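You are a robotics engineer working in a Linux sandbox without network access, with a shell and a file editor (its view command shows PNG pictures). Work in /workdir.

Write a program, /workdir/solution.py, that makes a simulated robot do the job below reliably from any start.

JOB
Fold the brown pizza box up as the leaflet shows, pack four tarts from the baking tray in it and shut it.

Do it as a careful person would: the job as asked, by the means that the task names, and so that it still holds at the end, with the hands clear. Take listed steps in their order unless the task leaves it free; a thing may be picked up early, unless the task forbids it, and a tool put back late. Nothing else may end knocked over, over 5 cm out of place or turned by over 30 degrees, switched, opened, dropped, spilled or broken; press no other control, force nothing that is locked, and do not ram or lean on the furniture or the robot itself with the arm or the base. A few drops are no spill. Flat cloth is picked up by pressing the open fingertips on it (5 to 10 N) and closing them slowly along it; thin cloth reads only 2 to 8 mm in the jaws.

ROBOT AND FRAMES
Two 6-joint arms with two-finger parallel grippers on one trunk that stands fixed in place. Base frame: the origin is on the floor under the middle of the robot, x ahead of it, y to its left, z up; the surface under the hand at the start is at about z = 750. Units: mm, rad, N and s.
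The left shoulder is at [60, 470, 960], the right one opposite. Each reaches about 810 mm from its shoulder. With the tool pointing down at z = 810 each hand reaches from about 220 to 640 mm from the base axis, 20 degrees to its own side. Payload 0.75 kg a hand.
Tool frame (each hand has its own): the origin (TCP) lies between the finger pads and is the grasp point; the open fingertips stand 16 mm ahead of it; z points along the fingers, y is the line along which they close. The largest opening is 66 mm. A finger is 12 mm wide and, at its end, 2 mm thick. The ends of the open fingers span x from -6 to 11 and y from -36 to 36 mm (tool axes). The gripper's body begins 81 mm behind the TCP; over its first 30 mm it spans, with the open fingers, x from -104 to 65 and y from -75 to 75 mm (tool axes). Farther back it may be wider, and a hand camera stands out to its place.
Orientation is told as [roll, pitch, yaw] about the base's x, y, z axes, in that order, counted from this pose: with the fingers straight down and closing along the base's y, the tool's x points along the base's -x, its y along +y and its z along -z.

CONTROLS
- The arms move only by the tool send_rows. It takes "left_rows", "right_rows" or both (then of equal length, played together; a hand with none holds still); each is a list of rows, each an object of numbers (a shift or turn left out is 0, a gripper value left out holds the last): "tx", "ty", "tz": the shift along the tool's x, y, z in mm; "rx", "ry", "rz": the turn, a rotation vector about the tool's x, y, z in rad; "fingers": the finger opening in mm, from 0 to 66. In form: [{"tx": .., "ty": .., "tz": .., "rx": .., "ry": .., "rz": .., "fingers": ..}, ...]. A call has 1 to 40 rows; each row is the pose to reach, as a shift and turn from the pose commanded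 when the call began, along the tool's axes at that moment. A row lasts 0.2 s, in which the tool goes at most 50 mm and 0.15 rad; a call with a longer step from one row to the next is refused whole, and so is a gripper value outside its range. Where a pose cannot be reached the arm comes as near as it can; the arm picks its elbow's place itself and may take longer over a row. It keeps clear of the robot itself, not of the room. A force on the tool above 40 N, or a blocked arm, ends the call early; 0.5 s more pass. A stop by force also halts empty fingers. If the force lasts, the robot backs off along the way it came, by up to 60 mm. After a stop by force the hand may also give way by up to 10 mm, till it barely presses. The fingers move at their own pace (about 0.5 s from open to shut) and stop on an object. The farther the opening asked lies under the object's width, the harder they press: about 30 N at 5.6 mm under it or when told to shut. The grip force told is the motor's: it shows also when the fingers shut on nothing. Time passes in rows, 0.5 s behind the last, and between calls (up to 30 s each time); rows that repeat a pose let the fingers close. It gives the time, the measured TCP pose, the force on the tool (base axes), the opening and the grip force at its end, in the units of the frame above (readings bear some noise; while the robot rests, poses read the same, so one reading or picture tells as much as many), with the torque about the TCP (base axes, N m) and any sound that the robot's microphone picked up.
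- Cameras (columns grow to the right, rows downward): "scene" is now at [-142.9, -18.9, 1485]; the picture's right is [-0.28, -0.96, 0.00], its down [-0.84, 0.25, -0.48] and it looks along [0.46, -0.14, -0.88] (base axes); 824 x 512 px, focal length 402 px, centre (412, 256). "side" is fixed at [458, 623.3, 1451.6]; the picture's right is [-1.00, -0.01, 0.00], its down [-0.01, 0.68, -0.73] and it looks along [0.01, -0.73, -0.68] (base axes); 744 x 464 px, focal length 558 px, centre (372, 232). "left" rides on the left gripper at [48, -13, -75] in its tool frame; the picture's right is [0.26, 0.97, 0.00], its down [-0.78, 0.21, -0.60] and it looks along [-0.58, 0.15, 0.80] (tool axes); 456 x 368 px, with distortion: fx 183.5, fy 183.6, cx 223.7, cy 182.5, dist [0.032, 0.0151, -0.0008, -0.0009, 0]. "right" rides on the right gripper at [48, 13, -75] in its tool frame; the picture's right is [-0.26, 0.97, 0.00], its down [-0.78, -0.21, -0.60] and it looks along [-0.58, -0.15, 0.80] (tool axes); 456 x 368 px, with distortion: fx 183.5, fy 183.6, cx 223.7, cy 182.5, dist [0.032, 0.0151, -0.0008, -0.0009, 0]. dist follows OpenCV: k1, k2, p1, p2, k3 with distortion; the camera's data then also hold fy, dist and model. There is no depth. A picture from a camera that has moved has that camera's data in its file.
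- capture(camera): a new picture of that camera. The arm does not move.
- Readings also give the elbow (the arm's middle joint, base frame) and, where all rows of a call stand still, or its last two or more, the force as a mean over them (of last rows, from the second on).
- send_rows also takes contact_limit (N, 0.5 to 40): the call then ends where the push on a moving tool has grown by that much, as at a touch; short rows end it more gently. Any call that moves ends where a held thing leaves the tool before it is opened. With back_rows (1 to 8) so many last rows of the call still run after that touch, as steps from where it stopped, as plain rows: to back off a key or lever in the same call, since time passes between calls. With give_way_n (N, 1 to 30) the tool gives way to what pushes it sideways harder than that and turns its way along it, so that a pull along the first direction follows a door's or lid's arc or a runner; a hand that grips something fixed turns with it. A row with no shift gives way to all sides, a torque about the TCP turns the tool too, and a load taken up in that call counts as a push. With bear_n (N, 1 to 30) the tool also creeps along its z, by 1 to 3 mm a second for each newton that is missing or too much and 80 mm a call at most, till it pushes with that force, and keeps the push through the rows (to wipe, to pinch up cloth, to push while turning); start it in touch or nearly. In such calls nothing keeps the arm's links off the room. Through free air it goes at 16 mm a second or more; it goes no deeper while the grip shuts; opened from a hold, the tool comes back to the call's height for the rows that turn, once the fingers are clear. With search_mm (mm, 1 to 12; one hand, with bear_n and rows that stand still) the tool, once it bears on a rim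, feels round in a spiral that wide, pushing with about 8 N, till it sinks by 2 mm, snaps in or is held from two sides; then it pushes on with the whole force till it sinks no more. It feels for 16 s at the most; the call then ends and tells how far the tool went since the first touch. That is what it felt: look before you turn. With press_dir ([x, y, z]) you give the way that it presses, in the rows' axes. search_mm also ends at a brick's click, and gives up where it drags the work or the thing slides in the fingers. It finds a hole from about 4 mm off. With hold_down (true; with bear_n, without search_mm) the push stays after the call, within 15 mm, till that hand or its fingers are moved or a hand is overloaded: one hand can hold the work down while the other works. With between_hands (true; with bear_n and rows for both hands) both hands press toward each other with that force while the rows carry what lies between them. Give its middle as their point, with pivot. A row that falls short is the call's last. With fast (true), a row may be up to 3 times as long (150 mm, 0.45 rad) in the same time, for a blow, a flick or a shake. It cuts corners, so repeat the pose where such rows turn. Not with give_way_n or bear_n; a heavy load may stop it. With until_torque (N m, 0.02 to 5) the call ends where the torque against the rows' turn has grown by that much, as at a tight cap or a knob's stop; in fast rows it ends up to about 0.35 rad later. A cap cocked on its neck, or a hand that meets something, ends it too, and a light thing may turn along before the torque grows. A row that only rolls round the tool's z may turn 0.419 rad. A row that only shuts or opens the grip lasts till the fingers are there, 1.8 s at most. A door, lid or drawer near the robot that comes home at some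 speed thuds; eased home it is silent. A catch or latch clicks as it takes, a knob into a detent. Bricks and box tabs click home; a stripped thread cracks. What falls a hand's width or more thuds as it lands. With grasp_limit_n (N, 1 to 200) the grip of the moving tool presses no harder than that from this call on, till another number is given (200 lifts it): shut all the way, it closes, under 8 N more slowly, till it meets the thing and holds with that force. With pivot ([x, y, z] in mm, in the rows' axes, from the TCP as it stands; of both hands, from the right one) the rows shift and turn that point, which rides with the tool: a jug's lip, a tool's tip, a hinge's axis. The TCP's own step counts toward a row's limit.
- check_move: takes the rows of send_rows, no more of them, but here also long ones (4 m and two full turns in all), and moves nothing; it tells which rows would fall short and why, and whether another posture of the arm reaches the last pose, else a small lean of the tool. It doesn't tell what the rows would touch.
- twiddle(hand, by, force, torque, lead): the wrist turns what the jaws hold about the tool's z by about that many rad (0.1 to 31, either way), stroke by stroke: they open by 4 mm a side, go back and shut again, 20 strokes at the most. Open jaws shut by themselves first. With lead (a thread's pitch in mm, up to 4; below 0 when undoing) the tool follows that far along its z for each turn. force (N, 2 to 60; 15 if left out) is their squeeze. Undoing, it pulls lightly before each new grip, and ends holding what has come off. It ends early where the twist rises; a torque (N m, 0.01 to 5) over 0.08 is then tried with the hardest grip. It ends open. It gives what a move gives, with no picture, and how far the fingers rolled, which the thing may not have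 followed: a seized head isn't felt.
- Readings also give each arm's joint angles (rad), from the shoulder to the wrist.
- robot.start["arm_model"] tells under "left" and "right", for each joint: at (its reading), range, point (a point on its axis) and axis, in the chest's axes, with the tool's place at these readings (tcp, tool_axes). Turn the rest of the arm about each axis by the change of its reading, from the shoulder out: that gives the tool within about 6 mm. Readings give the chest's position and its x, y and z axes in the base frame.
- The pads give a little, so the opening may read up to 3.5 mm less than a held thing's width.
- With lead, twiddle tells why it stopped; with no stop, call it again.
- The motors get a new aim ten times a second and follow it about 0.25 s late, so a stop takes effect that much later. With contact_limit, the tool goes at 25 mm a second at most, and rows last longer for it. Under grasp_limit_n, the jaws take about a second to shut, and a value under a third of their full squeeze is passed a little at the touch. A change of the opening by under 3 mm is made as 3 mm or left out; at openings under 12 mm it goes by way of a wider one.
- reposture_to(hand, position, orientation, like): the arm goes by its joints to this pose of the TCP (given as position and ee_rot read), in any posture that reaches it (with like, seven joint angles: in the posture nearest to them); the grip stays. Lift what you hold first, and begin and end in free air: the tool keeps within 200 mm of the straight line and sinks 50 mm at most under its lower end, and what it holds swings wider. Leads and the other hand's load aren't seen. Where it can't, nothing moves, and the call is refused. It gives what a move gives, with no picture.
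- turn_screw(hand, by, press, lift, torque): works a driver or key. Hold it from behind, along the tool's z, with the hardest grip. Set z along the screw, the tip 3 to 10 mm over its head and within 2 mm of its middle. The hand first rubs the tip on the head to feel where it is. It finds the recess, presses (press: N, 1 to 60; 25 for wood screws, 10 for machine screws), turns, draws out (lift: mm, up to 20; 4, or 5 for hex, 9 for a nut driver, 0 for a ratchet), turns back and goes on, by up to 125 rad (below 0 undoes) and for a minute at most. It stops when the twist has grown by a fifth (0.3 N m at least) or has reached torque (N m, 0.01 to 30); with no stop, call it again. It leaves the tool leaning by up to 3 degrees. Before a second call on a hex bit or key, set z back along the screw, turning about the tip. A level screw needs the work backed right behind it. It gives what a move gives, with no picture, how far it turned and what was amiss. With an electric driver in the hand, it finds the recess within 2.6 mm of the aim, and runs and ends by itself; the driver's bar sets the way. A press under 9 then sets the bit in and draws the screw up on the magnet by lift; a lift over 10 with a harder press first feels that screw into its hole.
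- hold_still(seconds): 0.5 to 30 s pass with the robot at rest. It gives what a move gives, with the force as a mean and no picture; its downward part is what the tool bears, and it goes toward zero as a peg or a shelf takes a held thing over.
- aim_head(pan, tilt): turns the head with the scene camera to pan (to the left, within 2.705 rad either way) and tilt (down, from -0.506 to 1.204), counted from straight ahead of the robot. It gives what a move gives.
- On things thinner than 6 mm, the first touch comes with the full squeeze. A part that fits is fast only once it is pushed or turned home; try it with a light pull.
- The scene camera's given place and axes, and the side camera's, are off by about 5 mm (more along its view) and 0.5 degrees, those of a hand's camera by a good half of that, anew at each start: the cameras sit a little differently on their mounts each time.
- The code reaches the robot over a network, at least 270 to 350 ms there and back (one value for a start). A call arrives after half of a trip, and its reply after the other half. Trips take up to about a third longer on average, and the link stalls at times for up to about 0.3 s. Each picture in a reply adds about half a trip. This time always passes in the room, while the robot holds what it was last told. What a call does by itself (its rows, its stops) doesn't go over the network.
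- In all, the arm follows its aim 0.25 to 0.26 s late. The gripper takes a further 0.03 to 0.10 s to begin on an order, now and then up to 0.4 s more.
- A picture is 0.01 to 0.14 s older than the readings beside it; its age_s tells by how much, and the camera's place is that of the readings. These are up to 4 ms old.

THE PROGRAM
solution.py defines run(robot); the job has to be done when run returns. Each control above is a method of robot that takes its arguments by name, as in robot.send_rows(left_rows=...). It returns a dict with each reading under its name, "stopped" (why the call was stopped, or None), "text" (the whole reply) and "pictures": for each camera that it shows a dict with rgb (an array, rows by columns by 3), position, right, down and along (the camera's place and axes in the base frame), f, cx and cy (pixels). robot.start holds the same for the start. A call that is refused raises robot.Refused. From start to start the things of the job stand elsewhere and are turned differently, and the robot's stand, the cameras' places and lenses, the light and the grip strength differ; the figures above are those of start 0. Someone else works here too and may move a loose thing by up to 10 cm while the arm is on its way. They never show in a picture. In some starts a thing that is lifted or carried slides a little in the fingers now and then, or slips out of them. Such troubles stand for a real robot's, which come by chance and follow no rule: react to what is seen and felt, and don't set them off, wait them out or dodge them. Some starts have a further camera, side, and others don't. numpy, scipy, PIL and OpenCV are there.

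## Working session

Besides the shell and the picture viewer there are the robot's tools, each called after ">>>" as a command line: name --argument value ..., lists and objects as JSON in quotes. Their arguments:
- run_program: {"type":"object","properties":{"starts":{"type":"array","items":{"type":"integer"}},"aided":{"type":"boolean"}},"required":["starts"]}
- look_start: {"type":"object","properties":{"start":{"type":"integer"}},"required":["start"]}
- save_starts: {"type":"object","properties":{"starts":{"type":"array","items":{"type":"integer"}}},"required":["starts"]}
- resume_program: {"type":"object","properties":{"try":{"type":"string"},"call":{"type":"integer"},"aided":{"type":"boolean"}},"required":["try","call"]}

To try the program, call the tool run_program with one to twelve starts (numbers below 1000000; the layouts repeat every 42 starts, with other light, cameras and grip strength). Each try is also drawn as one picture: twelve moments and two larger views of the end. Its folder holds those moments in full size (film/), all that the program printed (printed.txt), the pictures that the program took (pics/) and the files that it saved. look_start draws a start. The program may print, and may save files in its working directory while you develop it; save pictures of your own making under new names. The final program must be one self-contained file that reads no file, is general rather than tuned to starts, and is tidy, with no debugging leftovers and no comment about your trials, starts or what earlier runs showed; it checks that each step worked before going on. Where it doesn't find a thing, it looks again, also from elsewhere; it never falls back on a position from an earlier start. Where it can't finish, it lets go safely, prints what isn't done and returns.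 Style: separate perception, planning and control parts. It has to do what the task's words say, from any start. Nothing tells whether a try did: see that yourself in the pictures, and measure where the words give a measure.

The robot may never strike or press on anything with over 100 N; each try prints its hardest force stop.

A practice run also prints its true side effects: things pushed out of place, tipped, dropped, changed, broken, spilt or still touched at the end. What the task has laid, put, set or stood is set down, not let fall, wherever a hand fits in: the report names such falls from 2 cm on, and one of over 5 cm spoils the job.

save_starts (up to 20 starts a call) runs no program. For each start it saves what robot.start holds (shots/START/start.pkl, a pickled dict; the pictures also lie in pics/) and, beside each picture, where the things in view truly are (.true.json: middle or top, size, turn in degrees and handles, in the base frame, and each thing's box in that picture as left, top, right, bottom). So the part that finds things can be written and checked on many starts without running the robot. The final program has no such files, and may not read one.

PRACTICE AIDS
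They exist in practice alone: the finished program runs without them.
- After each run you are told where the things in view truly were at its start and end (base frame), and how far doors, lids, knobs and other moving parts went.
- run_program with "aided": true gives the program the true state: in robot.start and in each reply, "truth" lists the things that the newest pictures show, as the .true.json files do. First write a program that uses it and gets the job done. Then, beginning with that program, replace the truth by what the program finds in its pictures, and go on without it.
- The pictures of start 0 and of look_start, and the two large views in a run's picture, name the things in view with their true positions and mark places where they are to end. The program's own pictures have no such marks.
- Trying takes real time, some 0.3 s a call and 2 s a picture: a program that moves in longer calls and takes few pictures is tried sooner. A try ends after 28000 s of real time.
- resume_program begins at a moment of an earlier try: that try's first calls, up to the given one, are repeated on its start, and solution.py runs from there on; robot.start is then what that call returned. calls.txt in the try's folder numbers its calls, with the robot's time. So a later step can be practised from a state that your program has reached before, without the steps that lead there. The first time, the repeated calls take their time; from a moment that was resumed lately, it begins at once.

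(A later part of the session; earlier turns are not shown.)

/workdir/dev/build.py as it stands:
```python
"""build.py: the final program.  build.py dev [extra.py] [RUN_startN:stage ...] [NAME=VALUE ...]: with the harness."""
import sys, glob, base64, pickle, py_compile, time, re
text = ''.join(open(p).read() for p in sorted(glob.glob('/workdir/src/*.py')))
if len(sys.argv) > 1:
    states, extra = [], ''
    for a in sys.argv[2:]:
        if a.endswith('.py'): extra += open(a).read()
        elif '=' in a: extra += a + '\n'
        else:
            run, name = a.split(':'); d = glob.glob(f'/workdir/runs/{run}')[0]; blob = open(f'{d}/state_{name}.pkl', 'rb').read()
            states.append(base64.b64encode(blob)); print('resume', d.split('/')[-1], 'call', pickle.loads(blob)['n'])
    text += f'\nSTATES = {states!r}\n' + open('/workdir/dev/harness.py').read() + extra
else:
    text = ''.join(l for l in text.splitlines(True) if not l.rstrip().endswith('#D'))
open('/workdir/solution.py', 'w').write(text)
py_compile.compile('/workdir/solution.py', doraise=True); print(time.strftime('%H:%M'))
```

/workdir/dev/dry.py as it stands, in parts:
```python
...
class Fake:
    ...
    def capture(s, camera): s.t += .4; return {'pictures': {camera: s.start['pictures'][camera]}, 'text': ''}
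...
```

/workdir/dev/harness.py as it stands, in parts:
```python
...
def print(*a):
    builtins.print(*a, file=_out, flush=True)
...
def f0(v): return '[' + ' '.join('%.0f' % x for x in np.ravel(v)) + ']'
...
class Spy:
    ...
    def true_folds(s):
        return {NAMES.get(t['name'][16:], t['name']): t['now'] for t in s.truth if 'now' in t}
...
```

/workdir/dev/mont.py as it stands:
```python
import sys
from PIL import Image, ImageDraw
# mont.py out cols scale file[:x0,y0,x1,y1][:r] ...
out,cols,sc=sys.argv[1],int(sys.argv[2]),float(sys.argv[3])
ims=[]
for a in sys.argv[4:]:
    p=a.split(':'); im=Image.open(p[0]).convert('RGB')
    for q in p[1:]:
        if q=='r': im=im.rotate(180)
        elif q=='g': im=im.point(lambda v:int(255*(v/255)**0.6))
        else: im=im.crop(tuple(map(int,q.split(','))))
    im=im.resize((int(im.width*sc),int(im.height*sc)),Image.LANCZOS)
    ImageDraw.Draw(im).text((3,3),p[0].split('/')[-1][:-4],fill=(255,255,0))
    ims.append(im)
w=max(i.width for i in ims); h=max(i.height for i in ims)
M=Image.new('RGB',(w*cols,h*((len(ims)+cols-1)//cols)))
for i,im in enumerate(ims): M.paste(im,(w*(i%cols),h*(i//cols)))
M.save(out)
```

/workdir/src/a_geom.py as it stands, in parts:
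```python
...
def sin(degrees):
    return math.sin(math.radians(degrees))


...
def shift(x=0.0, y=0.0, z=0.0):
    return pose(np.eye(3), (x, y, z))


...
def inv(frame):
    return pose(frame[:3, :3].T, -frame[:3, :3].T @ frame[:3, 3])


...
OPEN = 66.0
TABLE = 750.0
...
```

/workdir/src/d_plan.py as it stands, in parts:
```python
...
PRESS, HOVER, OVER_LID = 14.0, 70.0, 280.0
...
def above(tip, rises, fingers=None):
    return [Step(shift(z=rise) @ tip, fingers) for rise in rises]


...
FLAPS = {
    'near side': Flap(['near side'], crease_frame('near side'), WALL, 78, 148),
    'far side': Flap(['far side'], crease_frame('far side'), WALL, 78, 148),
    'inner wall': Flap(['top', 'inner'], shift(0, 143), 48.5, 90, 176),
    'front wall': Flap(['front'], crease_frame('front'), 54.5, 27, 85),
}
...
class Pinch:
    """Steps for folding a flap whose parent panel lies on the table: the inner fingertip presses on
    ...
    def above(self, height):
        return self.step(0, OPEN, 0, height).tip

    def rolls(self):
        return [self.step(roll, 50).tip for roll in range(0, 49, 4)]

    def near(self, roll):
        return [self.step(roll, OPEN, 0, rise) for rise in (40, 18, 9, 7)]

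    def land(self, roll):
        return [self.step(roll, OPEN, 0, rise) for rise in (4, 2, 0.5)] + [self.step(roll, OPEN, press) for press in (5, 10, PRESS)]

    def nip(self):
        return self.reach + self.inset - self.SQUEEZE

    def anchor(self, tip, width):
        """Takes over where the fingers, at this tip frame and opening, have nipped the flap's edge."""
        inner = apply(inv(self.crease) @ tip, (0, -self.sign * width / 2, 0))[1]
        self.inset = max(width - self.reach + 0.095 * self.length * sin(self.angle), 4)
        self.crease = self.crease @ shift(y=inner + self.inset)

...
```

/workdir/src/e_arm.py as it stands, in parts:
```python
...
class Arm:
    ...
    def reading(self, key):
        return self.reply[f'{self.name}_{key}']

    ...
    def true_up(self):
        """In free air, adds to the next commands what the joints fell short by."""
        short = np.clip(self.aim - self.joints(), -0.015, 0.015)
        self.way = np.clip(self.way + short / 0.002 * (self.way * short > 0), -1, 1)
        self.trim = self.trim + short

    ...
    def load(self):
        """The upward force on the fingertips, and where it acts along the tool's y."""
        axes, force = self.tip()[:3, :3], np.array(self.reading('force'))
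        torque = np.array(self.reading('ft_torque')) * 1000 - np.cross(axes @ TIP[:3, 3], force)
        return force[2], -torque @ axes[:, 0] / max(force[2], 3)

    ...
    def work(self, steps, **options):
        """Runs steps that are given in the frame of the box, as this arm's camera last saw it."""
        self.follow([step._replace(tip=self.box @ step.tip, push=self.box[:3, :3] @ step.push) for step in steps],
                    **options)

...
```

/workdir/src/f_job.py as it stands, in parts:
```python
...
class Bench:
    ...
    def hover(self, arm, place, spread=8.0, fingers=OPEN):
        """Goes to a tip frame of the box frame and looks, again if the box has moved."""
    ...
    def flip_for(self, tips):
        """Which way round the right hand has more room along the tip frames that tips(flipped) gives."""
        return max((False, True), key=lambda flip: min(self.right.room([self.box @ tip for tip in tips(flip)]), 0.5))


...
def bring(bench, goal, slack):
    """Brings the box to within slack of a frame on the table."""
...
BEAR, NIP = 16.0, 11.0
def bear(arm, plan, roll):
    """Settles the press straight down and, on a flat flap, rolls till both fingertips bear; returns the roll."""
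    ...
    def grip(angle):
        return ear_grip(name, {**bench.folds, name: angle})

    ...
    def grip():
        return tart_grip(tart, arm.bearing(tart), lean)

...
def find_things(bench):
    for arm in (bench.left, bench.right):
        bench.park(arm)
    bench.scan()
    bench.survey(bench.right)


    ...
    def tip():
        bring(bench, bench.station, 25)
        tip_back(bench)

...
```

```bash
cd /workdir && cat src/c_see.py; cat dev/dry.py dev/pk.py
```

```text
# ==========================================================================
# Perception
# ==========================================================================

class View:
    """One picture with its camera."""

    def __init__(self, picture):
        self.frame = pose(square_up([picture[k] for k in ('right', 'down', 'along')]), picture['position'])
        self.focal = np.array([picture['f'], picture.get('fy', picture['f'])])
        self.centre = np.array([picture['cx'], picture['cy']]) - 0.5
        self.distortion = np.array(picture.get('dist', np.zeros(5)), float)
        self.image = cv2.GaussianBlur(np.asarray(picture['rgb'], np.float32), (0, 0), 0.6)
        self.size = np.array(self.image.shape[1::-1])
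        self.blinds = []

    def project(self, points):
        depth = np.maximum(points[..., 2], 1e-3)
        x, y = points[..., 0] / depth, points[..., 1] / depth
        k1, k2, p1, p2, k3 = self.distortion
        r2 = np.minimum(x * x + y * y, 9)
        k = 1 + r2 * (k1 + r2 * (k2 + r2 * k3))
        bent = [x * k + 2 * p1 * x * y + p2 * (r2 + 2 * x * x), y * k + p1 * (r2 + 2 * y * y) + 2 * p2 * x * y]
        return np.clip(np.stack(bent, -1) * self.focal + self.centre, -9999, 9999)

    def mask_fingers(self, mount, width):
        """Notes, for each finger, the planes through the camera that bound what it hides."""
        back = inv(mount)
        self.blinds = []
        for sign in (1, -1):
            within = apply(back, (2, sign * (width / 2 + 5), 0))
            planes = [np.cross(apply(back, start), back[:3, :3] @ way)
                      for start, way, _, _ in finger_lines(sign, width)]
            self.blinds.append(unit(np.array([plane * np.sign(plane @ within) for plane in planes])))

    def shows(self, points, margin=3):
        pixels = self.project(points)
        shown = (points[..., 2] > 20) & ((pixels > margin) & (pixels < self.size - 1 - margin)).all(-1)
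        for planes in self.blinds:
            shown &= (unit(points) @ planes.T).min(-1) < -margin / self.focal[0]
        return shown

    def sample(self, pixels, image=None):
        pixels = pixels.astype(np.float32)
        return cv2.remap(self.image if image is None else image, pixels[..., 0], pixels[..., 1], cv2.INTER_LINEAR)

    def normals(self, points, along, outward):
        """Pixels of edge points, the edges' outward normals there, and their pixels per mm."""
        pixels = self.project(points)
        run = self.project(points + along) - pixels
        normal = unit(run[:, ::-1] * (1, -1))
        normal *= np.sign(np.sum(normal * (self.project(points + outward) - pixels), 1))[:, None]
        return pixels, normal, np.linalg.norm(run, axis=1)


def warmth(colour):
    return (colour[..., 0] - colour[..., 2]) / (colour[..., 0] + colour[..., 2] + 30)


def brightness(colour):
    return colour.sum(-1)


def card_to_ground(inner, outer):
    """How clearly brown card gives way to a paler, colder ground."""
    likely = ((brightness(outer) > 0.62 * brightness(inner)) & (brightness(inner) > 40)
              & (inner[..., 2] > 0.3 * inner[..., 0]))
    return likely * (warmth(inner) - warmth(outer)) / 0.07


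def dark_to_light(inner, outer):
    return (brightness(outer) - brightness(inner)) / (brightness(outer) + brightness(inner) + 30) / 0.25


def find_edges(view, pixels, normals, reach, contrast):
    """Offsets along the normals of the clearest steps in colour, and whether each is clear enough."""
    steps = np.arange(-reach - 3, reach + 3.01, 0.5)
    profile = view.sample(pixels[:, None] + normals[:, None] * steps[None, :, None])
    smooth = cv2.blur(profile, (3, 1))
    inner, outer, steps = smooth[:, 1:-11], smooth[:, 11:-1], steps[6:-6]
    score = contrast(inner, outer) * (1 - 0.4 * (steps / reach) ** 2)
    rows, best = np.arange(len(pixels)), score.argmax(1)
    inner, outer = inner[rows, best], outer[rows, best]
    window = profile[rows[:, None], best[:, None] + np.arange(1, 12)]
    mix = np.einsum('nkc,nc->nk', window - outer[:, None], inner - outer)
    mix /= np.sum((inner - outer) ** 2, 1)[:, None] + 1e-6
    return steps[best] - 2.75 + 0.5 * np.clip(mix, 0, 1).sum(1), score[rows, best] > 1


def robust_step(jacobian, offsets, found, scale, prior, at):
    """A step that moves edges onto their offsets, the pictures' information, and what is left over."""
    step = np.zeros(len(at))
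    for _ in range(6):
        weights = found / (1 + ((offsets - jacobian @ step) / scale) ** 2) ** 2 / (3 * scale ** 2)
        information = jacobian.T @ (jacobian * weights[:, None])
        step = np.linalg.solve(information + prior, jacobian.T @ (weights * offsets) - prior @ at)
    return step, information, offsets - jacobian @ step


def finger_lines(sign, width):
    """The outline of a fingertip in the tool frame: each line's start, way, outward side and clear stretch."""
    return (((8.8, sign * (width / 2 + 1), 16), (0.163, sign * 0.567, -1), (1, 0, 0), range(2, 23, 2)),
            ((-1.3, sign * width / 2, 16), (1, 0, 0), (0, -sign, 0), range(2, 9)),
            ((-1.3, sign * width / 2, 16), (-0.35, sign * 0.095, -1), (-1, 0, 0), range(2, 23, 2)))


def find_mount(view, stated):
    """Where a hand camera sits on its tool, from the open fingertips in its picture; None if unclear."""
    rows = [(np.add(start, np.multiply(way, s)), way, outward)
            for sign in (1, -1) for start, way, outward, stretch in finger_lines(sign, OPEN) for s in stretch]
    points, along, outward = np.array(rows, float).transpose(1, 0, 2)
    back, offset = inv(stated), np.zeros(3)
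    for reach in (14, 8, 4, 3):
        pixels, normals, _ = view.normals(apply(back, points - offset), along @ stated[:3, :3],
                                          outward @ stated[:3, :3])
        offsets, found = find_edges(view, pixels, normals, reach, dark_to_light)
        jacobian = slopes(lambda x: np.sum(view.project(apply(back, points - x)) * normals, 1), offset)
        step, _, left = robust_step(jacobian, offsets, found, max(0.6, reach / 3), np.eye(3) / 25, offset)
        offset += step
    good = (found & (np.abs(left) < 0.8)).reshape(2, -1).mean(1)
    return shift(*offset) @ stated if good.min() > 0.7 else None


def tint(view):
    """Each pixel's warmth over that of the white table, and its brightness as a share of the table's."""
    blue = view.image[..., 2]
    table = np.median(view.image[blue >= np.percentile(blue, 88)], axis=0)
    return warmth(view.image) - warmth(table), brightness(view.image) / brightness(table)


def card_map(view):
    """1 where the picture shows card, -1 where it shows the table, 0 where it shows something else."""
    warm, light = tint(view)
    card = np.clip((warm - 0.1) / 0.04, -1, 1)
    return (card * np.where(card > 0, (warm < 0.33) & (light > 0.15), light > 0.5)).astype(np.float32)


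def box_probes(eye, folds):
    """Points on the card (sign 1) and on the table round it (sign -1), as seen from an eye in the box frame."""
    frames = panel_frames(folds)
    grid = np.mgrid[-170:171:17, -385:230:17].reshape(2, -1).T.astype(float)
    ring = np.array([(cos(a), sin(a), 0) for a in range(0, 360, 45)])
    on_card = np.vstack([apply(frames[name], np.insert(grid[inside(panel.outline, grid)], 2, CARD, 1))
                         for name, panel in PANELS.items()])
    ground = np.insert(grid, 2, 0, 1)

    def covered(points, radius):
        return np.array([np.isfinite(ray_hits(frames, eye, points + radius * r).min(0)) for r in ring])

    on_card = on_card[covered(on_card, 4).all(0) & ~covered(on_card, 40).all(0)]
    ground = ground[~covered(ground, 4).any(0) & covered(ground, 32).any(0)]
    return np.vstack([on_card, ground]), np.r_[np.ones(len(on_card)), -np.ones(len(ground))]


def search_box(view, camera, guess, folds, reach, reach_turn):
    """The box's frame on the table that best explains where the picture shows card, and how well (up to 1)."""
    card, back = card_map(view), inv(camera)
    best = None
    for gap, gap_turn in ((14, 7), (4, 2)):
        points, signs = box_probes(apply(inv(guess), camera[:3, 3]), folds)
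        line = np.arange(-(reach // gap), reach // gap + 1) * gap
        moves = np.array([(x, y, 0) for x in line for y in line], float)
        best = (-np.inf,)
        for angle in np.arange(-(reach_turn // gap_turn), reach_turn // gap_turn + 1) * gap_turn:
            turned = guess @ turn(z=angle)
            seen = apply(back @ turned, points) + (moves @ back[:3, :3].T)[:, None]
            shown = view.shows(seen)
            votes = (view.sample(view.project(seen), card) * shown) @ signs
            scores = votes / (shown.sum(1) + 40) - np.linalg.norm(moves, axis=1) * 2e-4 - abs(angle) * 4e-4
            if scores.max() > best[0]:
                best = scores.max(), shift(*moves[scores.argmax()]) @ turned
        guess, reach, reach_turn = best[1], 16, 8
    return guess, best[0]


Outline = namedtuple('Outline', 'panels points pixels normals')


def box_outline(view, seen_at, folds):
    """The card's edges that should stand out against the table; seen_at is the box in the camera's frame."""
    frames = panel_frames(folds)
    panels = EDGES[:, 0].astype(int)
    maps = np.array(list(frames.values()))[panels]
    flat = np.c_[EDGES[:, 1:3], np.full(len(panels), CARD / 2)]
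    points = np.einsum('nij,nj->ni', maps[:, :3, :3], flat) + maps[:, :3, 3]
    along, face = np.einsum('nij,nj->ni', maps[:, :3, :2], EDGES[:, 3:5]), maps[:, :3, 2]
    eye = inv(seen_at)[:3, 3]
    distance = np.linalg.norm(points - eye, axis=1)
    outward = unit(np.cross(along, points - eye))
    outward *= np.sign(np.sum(outward * np.cross(along, face), 1))[:, None]
    hits = ray_hits(frames, eye, points)
    hits[panels, np.arange(len(panels))] = np.inf
    good = hits.min(0) > 1 - 2.5 / distance
    skin = np.sign(np.sum(outward * face, 1)) * CARD / 2
    flat[:, 2] += skin
    points += face * skin[:, None]
    pixel = distance / view.focal[0]
    for gap in (1.5, 3.5):
        good &= np.isinf(ray_hits(frames, eye, points + outward * (gap * pixel)[:, None]).min(0))
    points = apply(seen_at, points)
    pixels, normals, scale = view.normals(points, along @ seen_at[:3, :3].T, outward @ seen_at[:3, :3].T)
    good &= view.shows(points, 4) & (scale * pixel > 0.25)
    return Outline(panels[good], flat[good], pixels[good], normals[good])


Fit = namedtuple('Fit', 'seen_at shape information matched missed surprise')


class Shape:
    """The angles of the creases that have been bent, and their covariance."""

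    def __init__(self, folds=(), doubt=np.zeros((0, 0))):
        self.folds, self.doubt = dict(folds), doubt

    def guessing(self, guess, spread=10.0):
        folds = {**self.folds, **guess}
        doubt = np.pad(self.doubt, (0, len(folds) - len(self.folds))) + 0.5 * np.eye(len(folds))
        for number, name in enumerate(folds):
            if name in guess:
                doubt[number] = doubt[:, number] = 0
                doubt[number, number] = spread ** 2
        return Shape(folds, doubt)


def fit_box(view, seen_at, pivot, doubt, shape, reaches=(22, 14, 9, 5, 3, 3)):
    """Adjusts the box's place in the camera's frame (as a twist about the pivot, with covariance
    doubt) and its shape, till the outline lies on the picture's edges."""
    prior = np.linalg.inv(block_diag(doubt, shape.doubt))
    change = np.zeros(len(prior))

    def state(x):
        bent = {name: angle + by for (name, angle), by in zip(shape.folds.items(), x[6:])}
        return pivot @ twist(x) @ inv(pivot) @ seen_at, bent

    def across(x):
        place, bent = state(x)
        maps = (place @ np.array(list(panel_frames(bent).values())))[outline.panels]
        points = np.einsum('nij,nj->ni', maps[:, :3, :3], outline.points) + maps[:, :3, 3]
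        return np.sum(view.project(points) * outline.normals, 1)

    for reach in reaches:
        outline = box_outline(view, *state(change))
        if len(outline.panels) < 12:
            return None
        offsets, found = find_edges(view, outline.pixels, outline.normals, reach, card_to_ground)
        step, information, left = robust_step(slopes(across, change), offsets, found,
                                              max(0.8, reach / 4), prior, change)
        change = change + step
    matched = found & (np.abs(left) < 1.5)
    lit = brightness(view.sample(outline.pixels[:, None] + outline.normals[:, None] * [[[-3], [3]]]))
    hidden = lit[:, 1] < 0.65 * np.median(lit[:, 0])
    total = np.linalg.inv(information + prior)
    place, bent = state(change)
    return Fit(place, Shape(bent, total[6:, 6:]), np.linalg.inv(total[:6, :6]) - prior[:6, :6],
               int(matched.sum()), int((~matched & ~hidden).sum()), change[:6] @ prior[:6, :6] @ change[:6])


class Calibration:
    """A Kalman filter over an arm's joint offsets (6), its tool offset (6) and the box's place (x, y, z, yaw)."""
    STRAY = np.diag(np.square([0.8, 0.8, 0.8, 0.25, 0.25, 0.25]))

    def __init__(self, chain, mount):
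        self.chain, self.mount = chain, mount
        self.state = np.r_[np.zeros(14), TABLE, 0]
        self.doubt = np.diag(np.square([0.5, 1, 1.5, 2.5, 2.5, 3, 10, 10, 6, 2, 2, 2, 0, 0, 1.5, 0]))
        home = chain.frame(chain.zero)
        self.correct(lambda x: (self.tool(chain.zero, x) - home)[:3, 3], np.eye(3) * 5.0 ** 2)

    def tool(self, joints, state=None):
        state = self.state if state is None else state
        return self.chain.frame(joints + np.radians(state[:6])) @ twist(state[6:12])

    def joints(self, tool, near):
        """The joint readings at which the tool truly is at this frame, and what they miss it by."""
        offsets = np.radians(self.state[:6])
        joints, miss = self.chain.solve(tool @ inv(twist(self.state[6:12])), near + offsets)
        return joints - offsets, miss

    def box(self, state=None):
        state = self.state if state is None else state
        return shift(*state[12:15]) @ turn(z=state[15])

    def expect_box(self, frame, spread, spread_turn):
        loose = [12, 13, 15]
        self.state[loose] = frame[0, 3], frame[1, 3], heading(frame)
        self.doubt[loose] = self.doubt[:, loose] = 0
        self.doubt[loose, loose] = np.square([spread, spread, spread_turn])

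    def box_from_tool(self, joints, state=None):
        return inv(self.tool(joints, state)) @ self.box(state)

    def predict(self, joints):
        """The box in the camera's frame, and the covariance of that as a twist about the tool."""
        now = self.box_from_tool(joints)
        jacobian = slopes(lambda x: untwist(self.box_from_tool(joints, x) @ inv(now)), self.state)
        return inv(self.mount) @ now, jacobian @ self.doubt @ jacobian.T + self.STRAY

    def update(self, joints, fit):
        seen = self.mount @ fit.seen_at
        noise = np.linalg.inv(fit.information + 1e-5 * np.eye(6)) + self.STRAY
        self.correct(lambda x: untwist(self.box_from_tool(joints, x) @ inv(seen)), noise)

    def correct(self, error, noise):
        state = self.state
        for _ in range(3):
            jacobian = slopes(error, state)
            gain = self.doubt @ jacobian.T @ np.linalg.inv(jacobian @ self.doubt @ jacobian.T + noise)
            state = self.state - gain @ (error(state) + jacobian @ (self.state - state))
        self.state = state
        self.doubt = self.doubt - gain @ jacobian @ self.doubt
        self.doubt = (self.doubt + self.doubt.T) / 2


TART_RADIUS, TART_HEIGHT, TART_TOP = 25.5, 20.0, TABLE + 24


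def yellowness(colour):
    lesser = np.minimum(colour[..., 0], colour[..., 1])
    return (lesser - colour[..., 2]) / (lesser + colour[..., 2] + 20)


def level_map(view, camera, image, corner, size, height, gap):
    """An image resampled on a level grid of the base frame: the grid, its values and where the picture shows it."""
    grid = np.dstack([*np.mgrid[:size[0]:gap, :size[1]:gap], np.zeros(np.ceil(np.divide(size, gap)).astype(int))])
    grid += (*corner, height)
    points = apply(inv(camera), grid)
    return grid, view.sample(view.project(points), image), view.shows(points)


def find_tarts(view, camera):
    """The middles of the tarts' tops, clearest first: discs that are yellower than what is round them."""
    grid, yellow, shown = level_map(view, camera, yellowness(view.image), (210, -480), (490, 860), TART_TOP, 2)
    radius = np.hypot(*np.mgrid[-17:18, -17:18]) * 2

    def mean(kernel):
        kernel = (kernel / kernel.sum()).astype(np.float32)
        share = cv2.filter2D(shown.astype(np.float32), -1, kernel, borderType=cv2.BORDER_CONSTANT)
        return cv2.filter2D(yellow * shown, -1, kernel, borderType=cv2.BORDER_CONSTANT) / (share + 0.01), share

    (disc, share), (ring, _) = mean(radius < TART_RADIUS - 2), mean((radius > TART_RADIUS + 1) & (radius < 34))
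    score, tarts = (disc - ring) * (share > 0.7), []
    while score.max() > 0.145:
        best = np.unravel_index(score.argmax(), score.shape)
        tarts.append(grid[best])
        SC.append(round(float(score[best]), 2))  #D
        score[np.linalg.norm(grid - grid[best], axis=-1) < 1.6 * TART_RADIUS] = 0
    return tarts


def pastry_to_ground(inner, outer):
    return (warmth(inner) - warmth(outer)) / 0.12


def fit_tart(view, camera, middle):
    """The middle of a tart's top, from its rim in a near picture; None if the rim is unclear."""
    outward = np.array([(cos(a), sin(a), 0) for a in range(0, 360, 6)])
    back, offset = inv(camera), np.zeros(3)
    along = np.cross((0, 0, 1), outward) @ camera[:3, :3]

    def rim(x):
        return apply(back, middle + (x[0], x[1], 0) + outward * (TART_RADIUS + x[2]))

    for reach in (8, 5, 3):
        pixels, normals, _ = view.normals(rim(offset), along, outward @ camera[:3, :3])
        offsets, found = find_edges(view, pixels, normals, reach, pastry_to_ground)
        found &= view.shows(rim(offset), 5)
        jacobian = slopes(lambda x: np.sum(view.project(rim(x)) * normals, 1), offset)
        step, _, left = robust_step(jacobian, offsets, found, max(1.5, reach / 3), np.diag([0.02, 0.02, 0.5]), offset)
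        offset += step
    return middle + (offset[0], offset[1], 0) if (found & (np.abs(left) < 2.5)).mean() > 0.4 else None


def table_edge(view):
    """The least x at which the scene picture shows the table before the robot."""
    warm, light = tint(view)
    grid, light, shown = level_map(view, view.frame, light * (warm < 0.1), (180, -760), (300, 1060), TABLE, 2)
    profile = np.percentile(light * shown, 70, axis=1)
    return grid[np.argmax(profile > 0.75 * np.median(profile[-50:])), 0, 0]
"""Dry run of solution.py (dev build) against a kinematic stand-in to catch slips of the pen and poses out of reach."""
import pickle, sys, numpy as np, json, glob, os
g = {'DRY': 1}; exec(open('/workdir/solution.py').read(), g); shift, turn, apply, inv = (g[k] for k in ('shift', 'turn', 'apply', 'inv'))
S = sys.argv[1]; st = pickle.load(open('/workdir/shots/%s/start.pkl' % S, 'rb'))
truth = [t for f in glob.glob('/workdir/shots/%s/pics/*.true.json' % S) for t in json.load(open(f))['things']]
loose = [np.array([*p, 774.0]) for p in np.unique([t['centre'][:2] for t in truth if t['name'] == 'tart'], axis=0)]
rng = np.random.default_rng(int(S)); least = {}
class Fake:
    class Refused(Exception): pass
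    def __init__(s):
        s.start = dict(st, truth=truth); s.t = 0; s.r = dict(s.start)
        s.K = {h: g['Chain'](st['arm_model'][h], np.array(st['chest position'])) for h in ('left', 'right')}
        s.q = {h: s.K[h].zero.copy() for h in s.K}; s.cmd = {h: s.K[h].tool for h in s.K}; s.w = {h: 66. for h in s.K}; s.tart = False
        if g.get('STATES'):
            for h, d in pickle.loads(g['base64'].b64decode(g['STATES'][0]))['arms'].items():
                s.K[h].__dict__.update(d['chain']); s.q[h] = d['aim']; s.cmd[h] = d['sent'] if d['sent'] is not None else s.K[h].tool
    def reply(s):
        r = dict(s.r, stopped=None, text='click', time=s.t)
        for h in s.K:
            T = s.cmd[h]; r[h + '_position'] = T[:3, 3]; r[h + '_ee_rot'] = g['Rotation'].from_matrix((T @ g['DOWN'])[:3, :3]).as_euler('xyz')
            r[h + '_joint angles'] = np.insert(s.q[h], 2, 0); r[h + '_width'] = max(s.w[h], 50 * s.tart)
        return r
    def go(s, h, T):
        s.cmd[h] = T; s.q[h], miss = s.K[h].solve(T, s.q[h]); lo, hi = s.K[h].limits.T
        if miss > 1 or (s.q[h] < lo).any() or (s.q[h] > hi).any() or s.q[h][2] < 0.35 or abs(s.q[h][4]) < 0.1:
            where = ' '.join(f.name for f in g['traceback'].extract_stack() if f.filename == '<string>' and f.name not in ('run', 'exp', 'carry_out', 'call', 'send', 'follow', 'work', 'repeat', '<lambda>'))
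            if where not in least: print(S, '!! edge', h, np.round(s.q[h], 2), '%.0f' % miss, where)
            least[where] = 1
    def reposture_to(s, hand, position, orientation):
        s.go(hand, g['pose'](g['Rotation'].from_euler('xyz', orientation).as_matrix() @ g['DOWN'][:3, :3], position)); s.t += 1.5; return s.reply()
    def send_rows(s, **k):
        if 'grasp_limit_n' in k: s.tart = k['grasp_limit_n'] < 6
        for h in s.K:
            rows = k.get(h + '_rows'); A = s.cmd[h]; L = A
            for row in rows or []:
                T = A @ g['twist']([row['tx'], row['ty'], row['tz'], *np.degrees([row['rx'], row['ry'], row['rz']])])
                d = g['untwist'](g['inv'](L) @ T); assert np.linalg.norm(d[:3]) <= 50 and np.linalg.norm(d[3:]) <= 8.59, d
                assert 0 <= row.get('fingers', 0) <= 66, row
                s.go(h, T); L = T; s.w[h] = row.get('fingers', s.w[h]); s.t += .2
        s.t += .9; return s.reply()
    def capture(s, camera): s.t += .4; return {'pictures': {camera: s.start['pictures'][camera]}, 'text': ''}
    def hold_still(s, seconds): s.t += seconds; return s.reply()
    def aim_head(s, **k): return s.reply()
def look(s, arm, spread=8):
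    s.robot.capture(camera='right'); s.shape = s.shape.guessing(s.guesses[-1]); s.guesses = [{}]; arm.box = s.box; return g['Fit'](0, 0, 0, 99, 0, 0)
B = g['Bench']; B.look = look
B.note_tarts = lambda s, view: setattr(s, 'tarts', list(loose))
g['find_tarts'] = lambda v, c: loose + inside
g['fit_tart'] = lambda v, c, m: m
inside = []
_put, _pick = g['put'], g['pick']
def pick(bench, arm, tart, lean):
    _pick(bench, arm, tart, lean); loose[:] = [t for t in loose if np.linalg.norm(t - tart) > 9]; arm.bench = bench
def put(arm, way):
    _put(arm, way); t = (way[-1] @ shift(z=-14))[:3, 3]; (inside if arm.name == 'right' else loose).append(t); del arm.bench
    if len(sys.argv) > 2: print('put', arm.name, t.round())
g['put'], g['pick'] = put, pick
_p = g['print']
g['print'] = lambda *a: _p(S, *a) if len(sys.argv) > 2 or any(k in str(x) for x in a for k in ('Traceback', 'FAIL', 'TROUBLE')) else None
g['Arm'].correct_push = lambda *a: False
g['Arm'].load = lambda s: (15.0, 0.0)

_init = g['Calibration'].__init__
def init(s, *a):
    _init(s, *a); s.state[:6] = rng.normal(size=6) * [0.3, .5, 1, 2, 2, 2]
g['Calibration'].__init__ = init
os.chdir('/tmp'); f = Fake(); g['run'](f); print(S, 'sim time %.0f' % f.t)
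"""pk.py RUN n1 n2 ...: montage of the pictures taken at those calls."""
import sys, glob, os, re, subprocess
d = glob.glob(f'/workdir/runs/{sys.argv[1]}*')[0]
calls = [l.split() for l in open(d + '/calls.txt') if l[:1].isdigit()]
caps = [int(c[0]) for c in calls if c[-1] == 'capture']
pics = sorted(p for p in glob.glob(d + '/pics/*.png') if not os.path.basename(p).startswith('000'))
m = dict(zip(caps[::-1], pics[::-1]))
files = [m[int(a)] + ':g' for a in sys.argv[2:]]
subprocess.run(['python3', '/workdir/dev/mont.py', '/workdir/v/m.png', '3' if len(files) != 4 else '2', '0.7'] + files)
```

```bash
cd /workdir && cat dev/ed.py && ls runs | tail -30 | tr '\n' ' ' && cat runs/062*/out.txt | grep -v look | tail -60
```

```text
import glob
def rep(a, b, count=1):
    hits = [p for p in sorted(glob.glob('/workdir/src/*.py')) if a in open(p).read()]
    assert len(hits) == 1, (len(hits), a)
    s = open(hits[0]).read(); assert count == 0 or s.count(a) == count, (s.count(a), a)
    open(hits[0], 'w').write(s.replace(a, b))
def between(a, b, new):
    hits = [p for p in sorted(glob.glob('/workdir/src/*.py')) if a in open(p).read()]
    assert len(hits) == 1, (len(hits), a)
    s = open(hits[0]).read(); i = s.index(a); j = s.index(b, i + 1) if b else len(s)
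    open(hits[0], 'w').write(s[:i] + new + s[j:])
054_start13 054_start18 054_start4 055_start0 055_start1 055_start10 055_start14 055_start18 055_start6 056_start0 056_start1 056_start10 056_start14 056_start18 056_start6 057_start0 057_start1 057_start6 058_start0 058_start1 058_start14 058_start6 059_start1 059_start6 060_start1 060_start6 061_start0 061_start1 061_start6 062_start6 6 scan 0.78 [374 -306 -12] T[366 -313 -12]
far side lim 11 bear 16 roll -1.8 w61 g9
   r 2 (1.4) angle 5.1 w60.7 g10 F[-2 5 13] edge force 4.5
   r 5 (4.9) angle 9.5 w60.5 g10 F[-2 5 13] edge force 5.6
   r 7 (6.3) angle 11.3 w60.3 g10 F[-1 6 13] edge force 6.3
   r 9 (8.5) angle 14.0 w59.9 g9 F[-2 6 12] edge force 6.0
   r 11 (10.3) angle 0.1 w50.0 g0 F[1 2 15] edge force 2.2
   rest [0.1]
far side lim 15 bear 20 roll -1.8 w61 g16
   r 2 (1.7) angle 5.5 w60.5 g16 F[1 3 20] edge force 3.2
   r 5 (4.6) angle 9.3 w60.1 g15 F[-2 6 19] edge force 5.0
   r 7 (6.6) angle 11.8 w59.9 g14 F[-1 5 18] edge force 6.5
   r 9 (8.5) angle 14.2 w59.8 g14 F[-1 6 18] edge force 6.4
   r 11 (10.6) angle 16.4 w59.6 g12 F[-2 5 17] edge force 6.5
   r 13 (12.2) angle 1.4 w50.8 g0 F[1 1 20] edge force 2.6
   rest [1.5]
near side lim 15 bear 20 roll -2.4 w58 g12
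   r 2 (1.8) angle 5.8 w58.1 g16 F[-3 4 21] edge force 3.3
   r 5 (4.5) angle 9.2 w58.0 g16 F[-0 3 18] edge force 4.6
   r 7 (6.5) angle 11.6 w57.1 g12 F[-1 3 17] edge force 5.5
   r 9 (8.5) angle 13.7 w56.3 g14 F[-1 2 17] edge force 6.6
   r 11 (10.5) angle 15.7 w56.2 g13 F[-1 4 18] edge force 6.5
   r 13 (12.7) angle 0.7 w49.0 g0 F[1 1 13] edge force -0.3
   rest [0.9]
near side lim 20 bear 25 roll -2.4 w58 g18
   r 2 (1.9) angle 6.5 w58.0 g17 F[-2 1 24] edge force 3.4
   r 5 (4.8) angle 10.1 w57.6 g20 F[-2 2 23] edge force 4.5
   r 7 (7.4) angle 12.7 w54.7 g15 F[-1 2 25] edge force 4.6
   r 9 (9.0) angle 14.5 w54.7 g14 F[-2 2 25] edge force 5.5
   r 11 (10.8) angle 16.8 w54.5 g14 F[-1 2 24] edge force 6.3
   r 13 (12.9) angle 19.1 w54.4 g14 F[-1 2 24] edge force 7.4
   r 15 (14.8) angle 21.2 w54.2 g13 F[-2 1 23] edge force 6.2
   r 18 (18.0) angle 25.0 w53.8 g12 F[-2 2 24] edge force 6.3
   r 21 (20.9) angle 28.4 w53.5 g10 F[-2 2 25] edge force 6.2
   r 25 (25.2) angle 32.8 w52.4 g6 F[-2 2 23] edge force 7.1
   rest [11.3]
inner wall lim 13 bear 18 roll -1.8 w60 g12
   r 2 (2.1) angle 5.8 w59.4 g11 F[2 4 16] edge force 2.4
   r 5 (4.9) angle 9.4 w59.2 g11 F[2 6 14] edge force 3.5
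   r 7 (6.8) angle 11.5 w59.0 g10 F[1 5 14] edge force 3.5
   r 9 (9.0) angle 12.8 w51.5 g6 F[3 5 14] edge force 3.6
   r 11 (10.9) angle 14.8 w51.3 g5 F[4 6 12] edge force 4.0
   r 13 (12.8) angle 16.7 w51.3 g5 F[4 7 13] edge force 3.7
   r 15 (15.0) angle 19.1 w51.1 g5 F[3 6 12] edge force 4.4
   r 18 (17.8) angle 22.0 w51.1 g4 F[4 6 13] edge force 3.4
   r 21 (21.0) angle 25.5 w50.9 g4 F[3 6 11] edge force 3.7
   r 25 (24.6) angle 29.4 w50.8 g4 F[3 5 12] edge force 2.6
   rest [1.1, -0.4]
real 166 s
```

```bash
cd /workdir && cat > dev/x5.py <<'EOF'
def exp(bench):
    global BEAR
    find_things(bench)
    arm = bench.right
    bring(bench, shift(420, -330, TABLE), 25)
    name = 'near side'; flap = FLAPS[name]
    flipped = bench.flip_for(lambda flip: Pinch(flap.crease, flap.length, flip, 0).rolls())
    def share(plan):
        f, l = arm.load(); return '%.0f/%.1f' % (f, -plan.sign * l / 33)
    for press, lim, want in ((16, 11, 0), (25, 20, 0), (30, 12, 0), (30, 7, -0.6), (30, 5, -1.2), (30, 12, 0.6), (22, 6, -0.6), (30, 4, -1.8)):
        plan = Pinch(flap.crease, flap.length, flipped, 0)
        bench.hover(arm, plan.above(70))
        roll = -3.0; BEAR = 16
        arm.work(plan.near(roll)); arm.true_up(); arm.work(plan.land(roll), grasp_limit_n=lim)
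        roll = bear(arm, plan, roll)
        log = [share(plan)]
        roll += want
        extra = press - 16 + PRESS
        def step(r, w, p): return plan.step(r, w, p)._replace(lever=0.0)
        arm.work([plan.step(roll, OPEN, p) for p in (PRESS, (PRESS + extra) / 2, extra, extra)]); log.append(share(plan))
        arm.grip([OPEN - 4, plan.nip() + 2]); log.append(share(plan))
        w, g = arm.reading('width'), arm.reading('grasp_force')
        plan.anchor(inv(arm.box) @ arm.tip(), w)
        print('press', press, 'lim', lim, 'want', want, 'roll %.1f w%.1f g%.0f' % (roll, w, g), *log)
        C = arm.box @ plan.crease
        for rs, p, fingers, limit in (((roll + 1, roll + 2, 1, 2), 18, None, lim), ((2, 2), 18, plan.nip() - 4, 14), ((3, 5), 18, None, 14)):
            arm.work([plan.step(r, w, p)._replace(fingers=fingers) for r in rs], grasp_limit_n=limit)
            bench.robot.capture(camera='right'); angle = bench.robot.true_folds().get(name, 0)
            F = C[:3, :3].T @ arm.reading('force'); ww = arm.reading('width')
            T = inv(arm.box @ plan.crease) @ arm.tip(); rr = math.degrees(math.asin(plan.sign * T[2, 1]))
            print('   r %.1f angle %.1f w%.1f g%.0f F%s overlap %.2f' % (rr, angle, ww, arm.reading('grasp_force'), f0(F), 48 * sin(angle) - ww * sin(rr)))
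        arm.work([plan.step(0, OPEN, 8), plan.step(0, OPEN, 3), plan.step(0, OPEN, 0, 5), plan.step(0, OPEN, 0, 30), plan.step(0, OPEN, 0, 70)])
EOF
python3 dev/build.py dev dev/x5.py
```

```text
01:19
```

>>> run_program --starts '[6,1]' --aided true

```text
start 6: the program ran to its end; ended at 208 s after 135 calls; force stops 0; side effects: none; picture: runs/063_start6/film.png
truly, at the start (base frame, mm): brown pizza box middle [366.0, -313.0, 751.0], turned 168.0 degrees; tart middle [309.0, 50.0, 764.0], turned -118.0 degrees; brown pizza box inside top [366.0, -314.0, 753.0], turned 168.0 degrees; tart middle [396.0, -31.0, 764.0], turned 92.0 degrees; tart middle [393.0, 53.0, 764.0], turned 142.0 degrees; tart middle [312.0, -34.0, 764.0], turned -168.0 degrees; baking tray middle [352.0, 10.0, 754.0], turned 92.0 degrees; brown pizza box right side middle [258.0, -290.0, 751.0], turned to 0.0 degrees (shut 90.0, open 0.0); brown pizza box front wall middle [389.0, -199.0, 751.0], turned to -0.0 degrees (shut 90.0, open 0.0); brown pizza box right front ear middle [281.0, -175.0, 751.0], turned to -0.0 degrees (shut 90.0, open 0.0); brown pizza box wall top middle [395.0, -172.0, 751.0], turned to -0.0 degrees (shut 90.0, open 0.0); brown pizza box inner wall middle [400.0, -146.0, 751.0], turned to 0.0 degrees (shut 90.0, open 0.0); brown pizza box back wall middle [343.0, -426.0, 751.0], turned to -0.0 degrees (shut 90.0, open 0.0); brown pizza box right back ear middle [235.0, -403.0, 751.0], turned to 0.0 degrees (shut 90.0, open 0.0); brown pizza box left side middle [474.0, -335.0, 751.0], turned to 0.0 degrees (shut 90.0, open 0.0); brown pizza box left front ear middle [498.0, -220.0, 751.0], turned to -0.0 degrees (shut 90.0, open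 0.0)
truly, at the end (base frame, mm): brown pizza box middle [424.0, -330.0, 751.0], turned 166.0 degrees; tart middle [309.0, 50.0, 764.0], turned -118.0 degrees; brown pizza box inside top [424.0, -332.0, 753.0], turned 166.0 degrees; tart middle [396.0, -31.0, 764.0], turned 92.0 degrees; tart middle [393.0, 53.0, 764.0], turned 142.0 degrees; tart middle [312.0, -34.0, 764.0], turned -168.0 degrees; brown pizza box right side middle [317.0, -303.0, 752.0], turned to 0.6 degrees (shut 90.0, open 0.0); brown pizza box right front ear middle [346.0, -189.0, 752.0], turned to 0.0 degrees (shut 90.0, open 0.0); brown pizza box right back ear middle [289.0, -415.0, 752.0], turned to 0.6 degrees (shut 90.0, open 0.0); brown pizza box front wall middle [453.0, -218.0, 752.0], turned to 0.1 degrees (shut 90.0, open 0.0); brown pizza box back wall middle [395.0, -442.0, 752.0], turned to 0.1 degrees (shut 90.0, open 0.0); brown pizza box wall top middle [460.0, -192.0, 752.0], turned to 0.0 degrees (shut 90.0, open 0.0); brown pizza box inner wall middle [466.0, -165.0, 752.0], turned to 0.0 degrees (shut 90.0, open 0.0); brown pizza box left side middle [531.0, -358.0, 752.0], turned to 0.2 degrees (shut 90.0, open 0.0); brown pizza box right lid wing middle [270.0, -528.0, 752.0], turned to 0.1 degrees (shut 90.0, open 0.0); red towel middle [366.0, 340.0, 771.0], its own corners [[396.0, 391.0, 751.0], [410.0, 277.0, 751.0], [364.0, 302.0, 787.0], [339.0, 446.0, 751.0]], 27% lying open
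truly, parts that move: brown pizza box right side turns from 90 (shut) to 0 (open) degrees: 0 at the start, 0 to 9.5 on the way, 0.6 at the end; brown pizza box front wall turns from 90 (shut) to 0 (open) degrees: -0 at the start, -0 to 0.2 on the way, 0.1 at the end; brown pizza box right front ear turns from 90 (shut) to 0 (open) degrees: -0 at the start, -0 to -0 on the way, 0 at the end; brown pizza box wall top turns from 90 (shut) to 0 (open) degrees: -0 at the start, -0 to -0 on the way, 0 at the end; brown pizza box inner wall turns from 90 (shut) to 0 (open) degrees: 0 at the start, 0 to 0 on the way, 0 at the end; brown pizza box back wall turns from 90 (shut) to 0 (open) degrees: -0 at the start, -0 to 0.1 on the way, 0.1 at the end; brown pizza box right back ear turns from 90 (shut) to 0 (open) degrees: 0 at the start, 0 to 0.6 on the way, 0.6 at the end; brown pizza box left side turns from 90 (shut) to 0 (open) degrees: 0 at the start, 0 to 0.2 on the way, 0.2 at the end

start 1: the program ran to its end; ended at 198 s after 121 calls; force stops 1, the hardest at 40 N; side effects: none; picture: runs/063_start1/film.png
truly, at the start (base frame, mm): brown pizza box middle [333.0, -138.0, 751.0], turned 173.0 degrees; tart middle [493.0, 263.0, 764.0], turned 144.0 degrees; brown pizza box inside top [333.0, -140.0, 753.0], turned 173.0 degrees; tart middle [401.0, 188.0, 764.0], turned -6.0 degrees; tart middle [409.0, 271.0, 764.0], turned 94.0 degrees; tart middle [484.0, 179.0, 764.0], turned 44.0 degrees; brown pizza box front wall middle [348.0, -23.0, 751.0], turned to -0.0 degrees (shut 90.0, open 0.0); brown pizza box wall top middle [351.0, 4.0, 751.0], turned to -0.0 degrees (shut 90.0, open 0.0); brown pizza box inner wall middle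 [354.0, 31.0, 751.0], turned to 0.0 degrees (shut 90.0, open 0.0); brown pizza box left front ear middle [457.0, -35.0, 751.0], turned to -0.0 degrees (shut 90.0, open 0.0); brown pizza box right front ear middle [238.0, -8.0, 751.0], turned to -0.0 degrees (shut 90.0, open 0.0); brown pizza box left side middle [443.0, -152.0, 751.0], turned to 0.0 degrees (shut 90.0, open 0.0); brown pizza box right side middle [223.0, -124.0, 751.0], turned to 0.0 degrees (shut 90.0, open 0.0); baking tray middle [447.0, 225.0, 754.0], turned -6.0 degrees; brown pizza box back wall middle [318.0, -253.0, 751.0], turned to -0.0 degrees (shut 90.0, open 0.0); brown pizza box left back ear middle [428.0, -266.0, 751.0], turned to 0.0 degrees (shut 90.0, open 0.0)
truly, at the end (base frame, mm): brown pizza box middle [416.0, -326.0, 751.0], turned 169.0 degrees; tart middle [493.0, 263.0, 764.0], turned 144.0 degrees; brown pizza box inside top [416.0, -328.0, 753.0], turned 169.0 degrees; tart middle [401.0, 188.0, 764.0], turned -6.0 degrees; tart middle [409.0, 271.0, 764.0], turned 94.0 degrees; tart middle [484.0, 179.0, 764.0], turned 44.0 degrees; brown pizza box right side middle [308.0, -305.0, 752.0], turned to 0.4 degrees (shut 90.0, open 0.0); brown pizza box right front ear middle [331.0, -190.0, 752.0], turned to 0.2 degrees (shut 90.0, open 0.0); brown pizza box right back ear middle [286.0, -418.0, 752.0], turned to 0.4 degrees (shut 90.0, open 0.0); brown pizza box front wall middle [439.0, -213.0, 752.0], turned to 0.1 degrees (shut 90.0, open 0.0); brown pizza box back wall middle [394.0, -440.0, 751.0], turned to 0.0 degrees (shut 90.0, open 0.0); brown pizza box wall top middle [444.0, -186.0, 752.0], turned to 0.0 degrees (shut 90.0, open 0.0); brown pizza box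 inner wall middle [449.0, -159.0, 752.0], turned to 0.0 degrees (shut 90.0, open 0.0); brown pizza box left side middle [525.0, -348.0, 752.0], turned to 0.3 degrees (shut 90.0, open 0.0); brown pizza box right lid wing middle [273.0, -532.0, 752.0], turned to 0.1 degrees (shut 90.0, open 0.0); brown pizza box left front ear middle [548.0, -232.0, 752.0], turned to 0.1 degrees (shut 90.0, open 0.0)
truly, parts that move: brown pizza box front wall turns from 90 (shut) to 0 (open) degrees: -0 at the start, -0 to 0.1 on the way, 0.1 at the end; brown pizza box wall top turns from 90 (shut) to 0 (open) degrees: -0 at the start, -0 to -0 on the way, 0 at the end; brown pizza box inner wall turns from 90 (shut) to 0 (open) degrees: 0 at the start, 0 to 0 on the way, 0 at the end; brown pizza box left front ear turns from 90 (shut) to 0 (open) degrees: -0 at the start, -0 to 0.1 on the way, 0.1 at the end; brown pizza box right front ear turns from 90 (shut) to 0 (open) degrees: -0 at the start, -0 to 0.2 on the way, 0.2 at the end; brown pizza box left side turns from 90 (shut) to 0 (open) degrees: 0 at the start, 0 to 0.3 on the way, 0.3 at the end; brown pizza box right side turns from 90 (shut) to 0 (open) degrees: 0 at the start, 0 to 9.5 on the way, 0.4 at the end; brown pizza box back wall turns from 90 (shut) to 0 (open) degrees: -0 at the start, -0 to 0.1 on the way, 0 at the end
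```

```bash
cd /workdir && for d in runs/063*; do echo $d; grep -v look $d/out.txt; done
```

```text
runs/063_start1
6 scan 0.73 [336 -152 -7] T[333 -138 -7]
press 16 lim 11 want 0 roll -2.4 w58.8 g8 16/1.2 15/1.2 11/1.0
   r 2.0 angle 5.4 w58.8 g7 F[1 1 16] overlap 2.45
   r 2.5 angle 6.0 w58.5 g13 F[-0 1 17] overlap 2.45
   r 5.1 angle 9.1 w58.5 g12 F[-1 1 15] overlap 2.37
press 25 lim 20 want 0 roll -2.4 w60.0 g10 17/1.1 27/1.1 28/0.7
   r 1.7 angle 5.4 w59.7 g10 F[1 1 20] overlap 2.79
   r 2.1 angle 5.8 w59.4 g12 F[0 2 22] overlap 2.69
   r 5.0 angle 9.5 w59.4 g12 F[-0 2 20] overlap 2.79
press 30 lim 12 want 0 roll -2.4 w58.8 g8 15/1.2 29/1.0 26/0.6
   r 1.9 angle 5.6 w58.8 g8 F[-1 1 17] overlap 2.74
   r 2.1 angle 5.9 w58.5 g12 F[-2 1 18] overlap 2.82
   r 5.0 angle 9.4 w58.5 g12 F[-2 1 18] overlap 2.77
press 30 lim 7 want -0.6 roll -3.0 w55.5 g1 16/1.0 19/-1.2 18/0.7
   r 2.3 angle 0.2 w55.2 g1 F[0 -1 19] overlap -2.07
   r 2.4 angle 0.2 w45.0 g1 F[1 -2 18] overlap -1.70
   r 4.9 angle 0.2 w45.0 g1 F[-1 -2 18] overlap -3.68
press 30 lim 5 want -1.2 roll -3.6 w55.2 g1 18/1.0 19/-1.0 26/-0.8
   r 2.1 angle 0.2 w53.4 g0 F[-1 2 22] overlap -1.83
   r 2.1 angle 0.2 w45.0 g0 F[1 -0 18] overlap -1.52
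   r 4.7 angle 0.2 w45.0 g0 F[0 -1 17] overlap -3.49
press 30 lim 12 want 0.6 roll -1.8 w59.1 g8 13/1.3 22/1.1 20/1.0
   r 2.1 angle 5.3 w58.8 g8 F[1 -1 15] overlap 2.29
   r 2.5 angle 5.6 w58.5 g12 F[0 -0 18] overlap 2.15
   r 5.2 angle 8.8 w58.5 g12 F[-0 0 16] overlap 2.02
press 22 lim 6 want -0.6 roll -3.0 w56.4 g1 13/1.2 14/-1.2 7/1.4
   r 2.1 angle 0.4 w56.1 g0 F[-0 0 15] overlap -1.76
   r 2.4 angle 0.4 w46.2 g1 F[-0 -3 15] overlap -1.57
   r 5.1 angle 0.4 w46.5 g1 F[-0 -3 11] overlap -3.83
   STOP 120 stopped in row 2 (right hand): the force on the tool passed its limit  [0.8, 0.2, -0.1]
FAILURE the right arm was stopped in row 2 (right hand): the force on the tool passed its limit at 40 N (the readings are from after the stop); the commanded pose is now the measured one send:1152 < follow:1114 < work:1118 < exp:2012 < run:1969
real 136 s
runs/063_start6
6 scan 0.78 [374 -306 -12] T[366 -313 -12]
press 16 lim 11 want 0 roll -2.4 w58.1 g11 13/1.2 12/1.4 15/0.9
   r 2.0 angle 5.3 w58.1 g10 F[-1 -1 18] overlap 2.37
   r 2.4 angle 5.7 w58.0 g12 F[-1 1 18] overlap 2.37
   r 4.9 angle 8.8 w57.8 g12 F[-2 1 19] overlap 2.43
press 25 lim 20 want 0 roll -2.4 w58.9 g13 14/1.0 25/1.1 23/0.8
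   r 1.8 angle 5.7 w58.7 g13 F[0 1 18] overlap 2.95
   r 1.9 angle 5.8 w58.7 g12 F[-1 2 20] overlap 2.91
   r 4.9 angle 9.5 w58.3 g12 F[-0 1 19] overlap 2.94
press 30 lim 12 want 0 roll -2.4 w58.3 g12 15/1.2 30/1.1 27/0.9
   r 2.0 angle 6.0 w58.1 g9 F[0 0 17] overlap 2.94
   r 2.4 angle 6.1 w58.0 g13 F[-1 2 22] overlap 2.68
   r 4.9 angle 9.3 w58.0 g13 F[-1 -0 17] overlap 2.75
press 30 lim 7 want -0.6 roll -3.0 w56.5 g5 16/1.1 19/-1.2 22/-0.3
   r 1.8 angle 0.1 w54.9 g0 F[-2 2 17] overlap -1.67
   r 1.8 angle 0.1 w44.6 g1 F[-0 -2 16] overlap -1.34
   r 4.5 angle 0.1 w44.6 g1 F[0 -2 13] overlap -3.41
press 30 lim 5 want -1.2 roll -3.6 w56.5 g1 14/1.1 20/-1.1 23/-1.1
   r 1.8 angle 0.2 w56.3 g0 F[-1 2 19] overlap -1.55
   r 2.0 angle 0.2 w45.5 g1 F[1 -1 16] overlap -1.40
   r 4.8 angle 0.2 w45.4 g1 F[-1 0 17] overlap -3.60
press 30 lim 12 want 0.6 roll -1.8 w58.5 g13 17/1.2 30/1.0 28/0.9
   r 1.8 angle 5.2 w58.3 g13 F[-1 2 21] overlap 2.56
   r 2.0 angle 5.4 w58.1 g12 F[-2 3 22] overlap 2.45
   r 4.8 angle 8.8 w58.1 g12 F[-0 2 19] overlap 2.45
press 22 lim 6 want -0.6 roll -3.0 w56.3 g4 15/1.2 16/-1.3 21/-0.9
   r 1.9 angle 0.3 w55.3 g0 F[-1 1 18] overlap -1.54
   r 1.6 angle 0.3 w45.5 g1 F[1 -1 17] overlap -1.04
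   r 4.6 angle 0.3 w45.7 g1 F[1 -2 15] overlap -3.45
press 30 lim 4 want -1.8 roll -4.2 w54.2 g1 16/1.2 20/-1.0 19/-0.9
   r 1.9 angle 0.3 w53.8 g0 F[-2 2 18] overlap -1.51
   r 1.9 angle 0.3 w43.2 g2 F[1 -3 16] overlap -1.20
   r 4.7 angle 0.3 w43.4 g2 F[-0 -1 14] overlap -3.27
real 147 s
```

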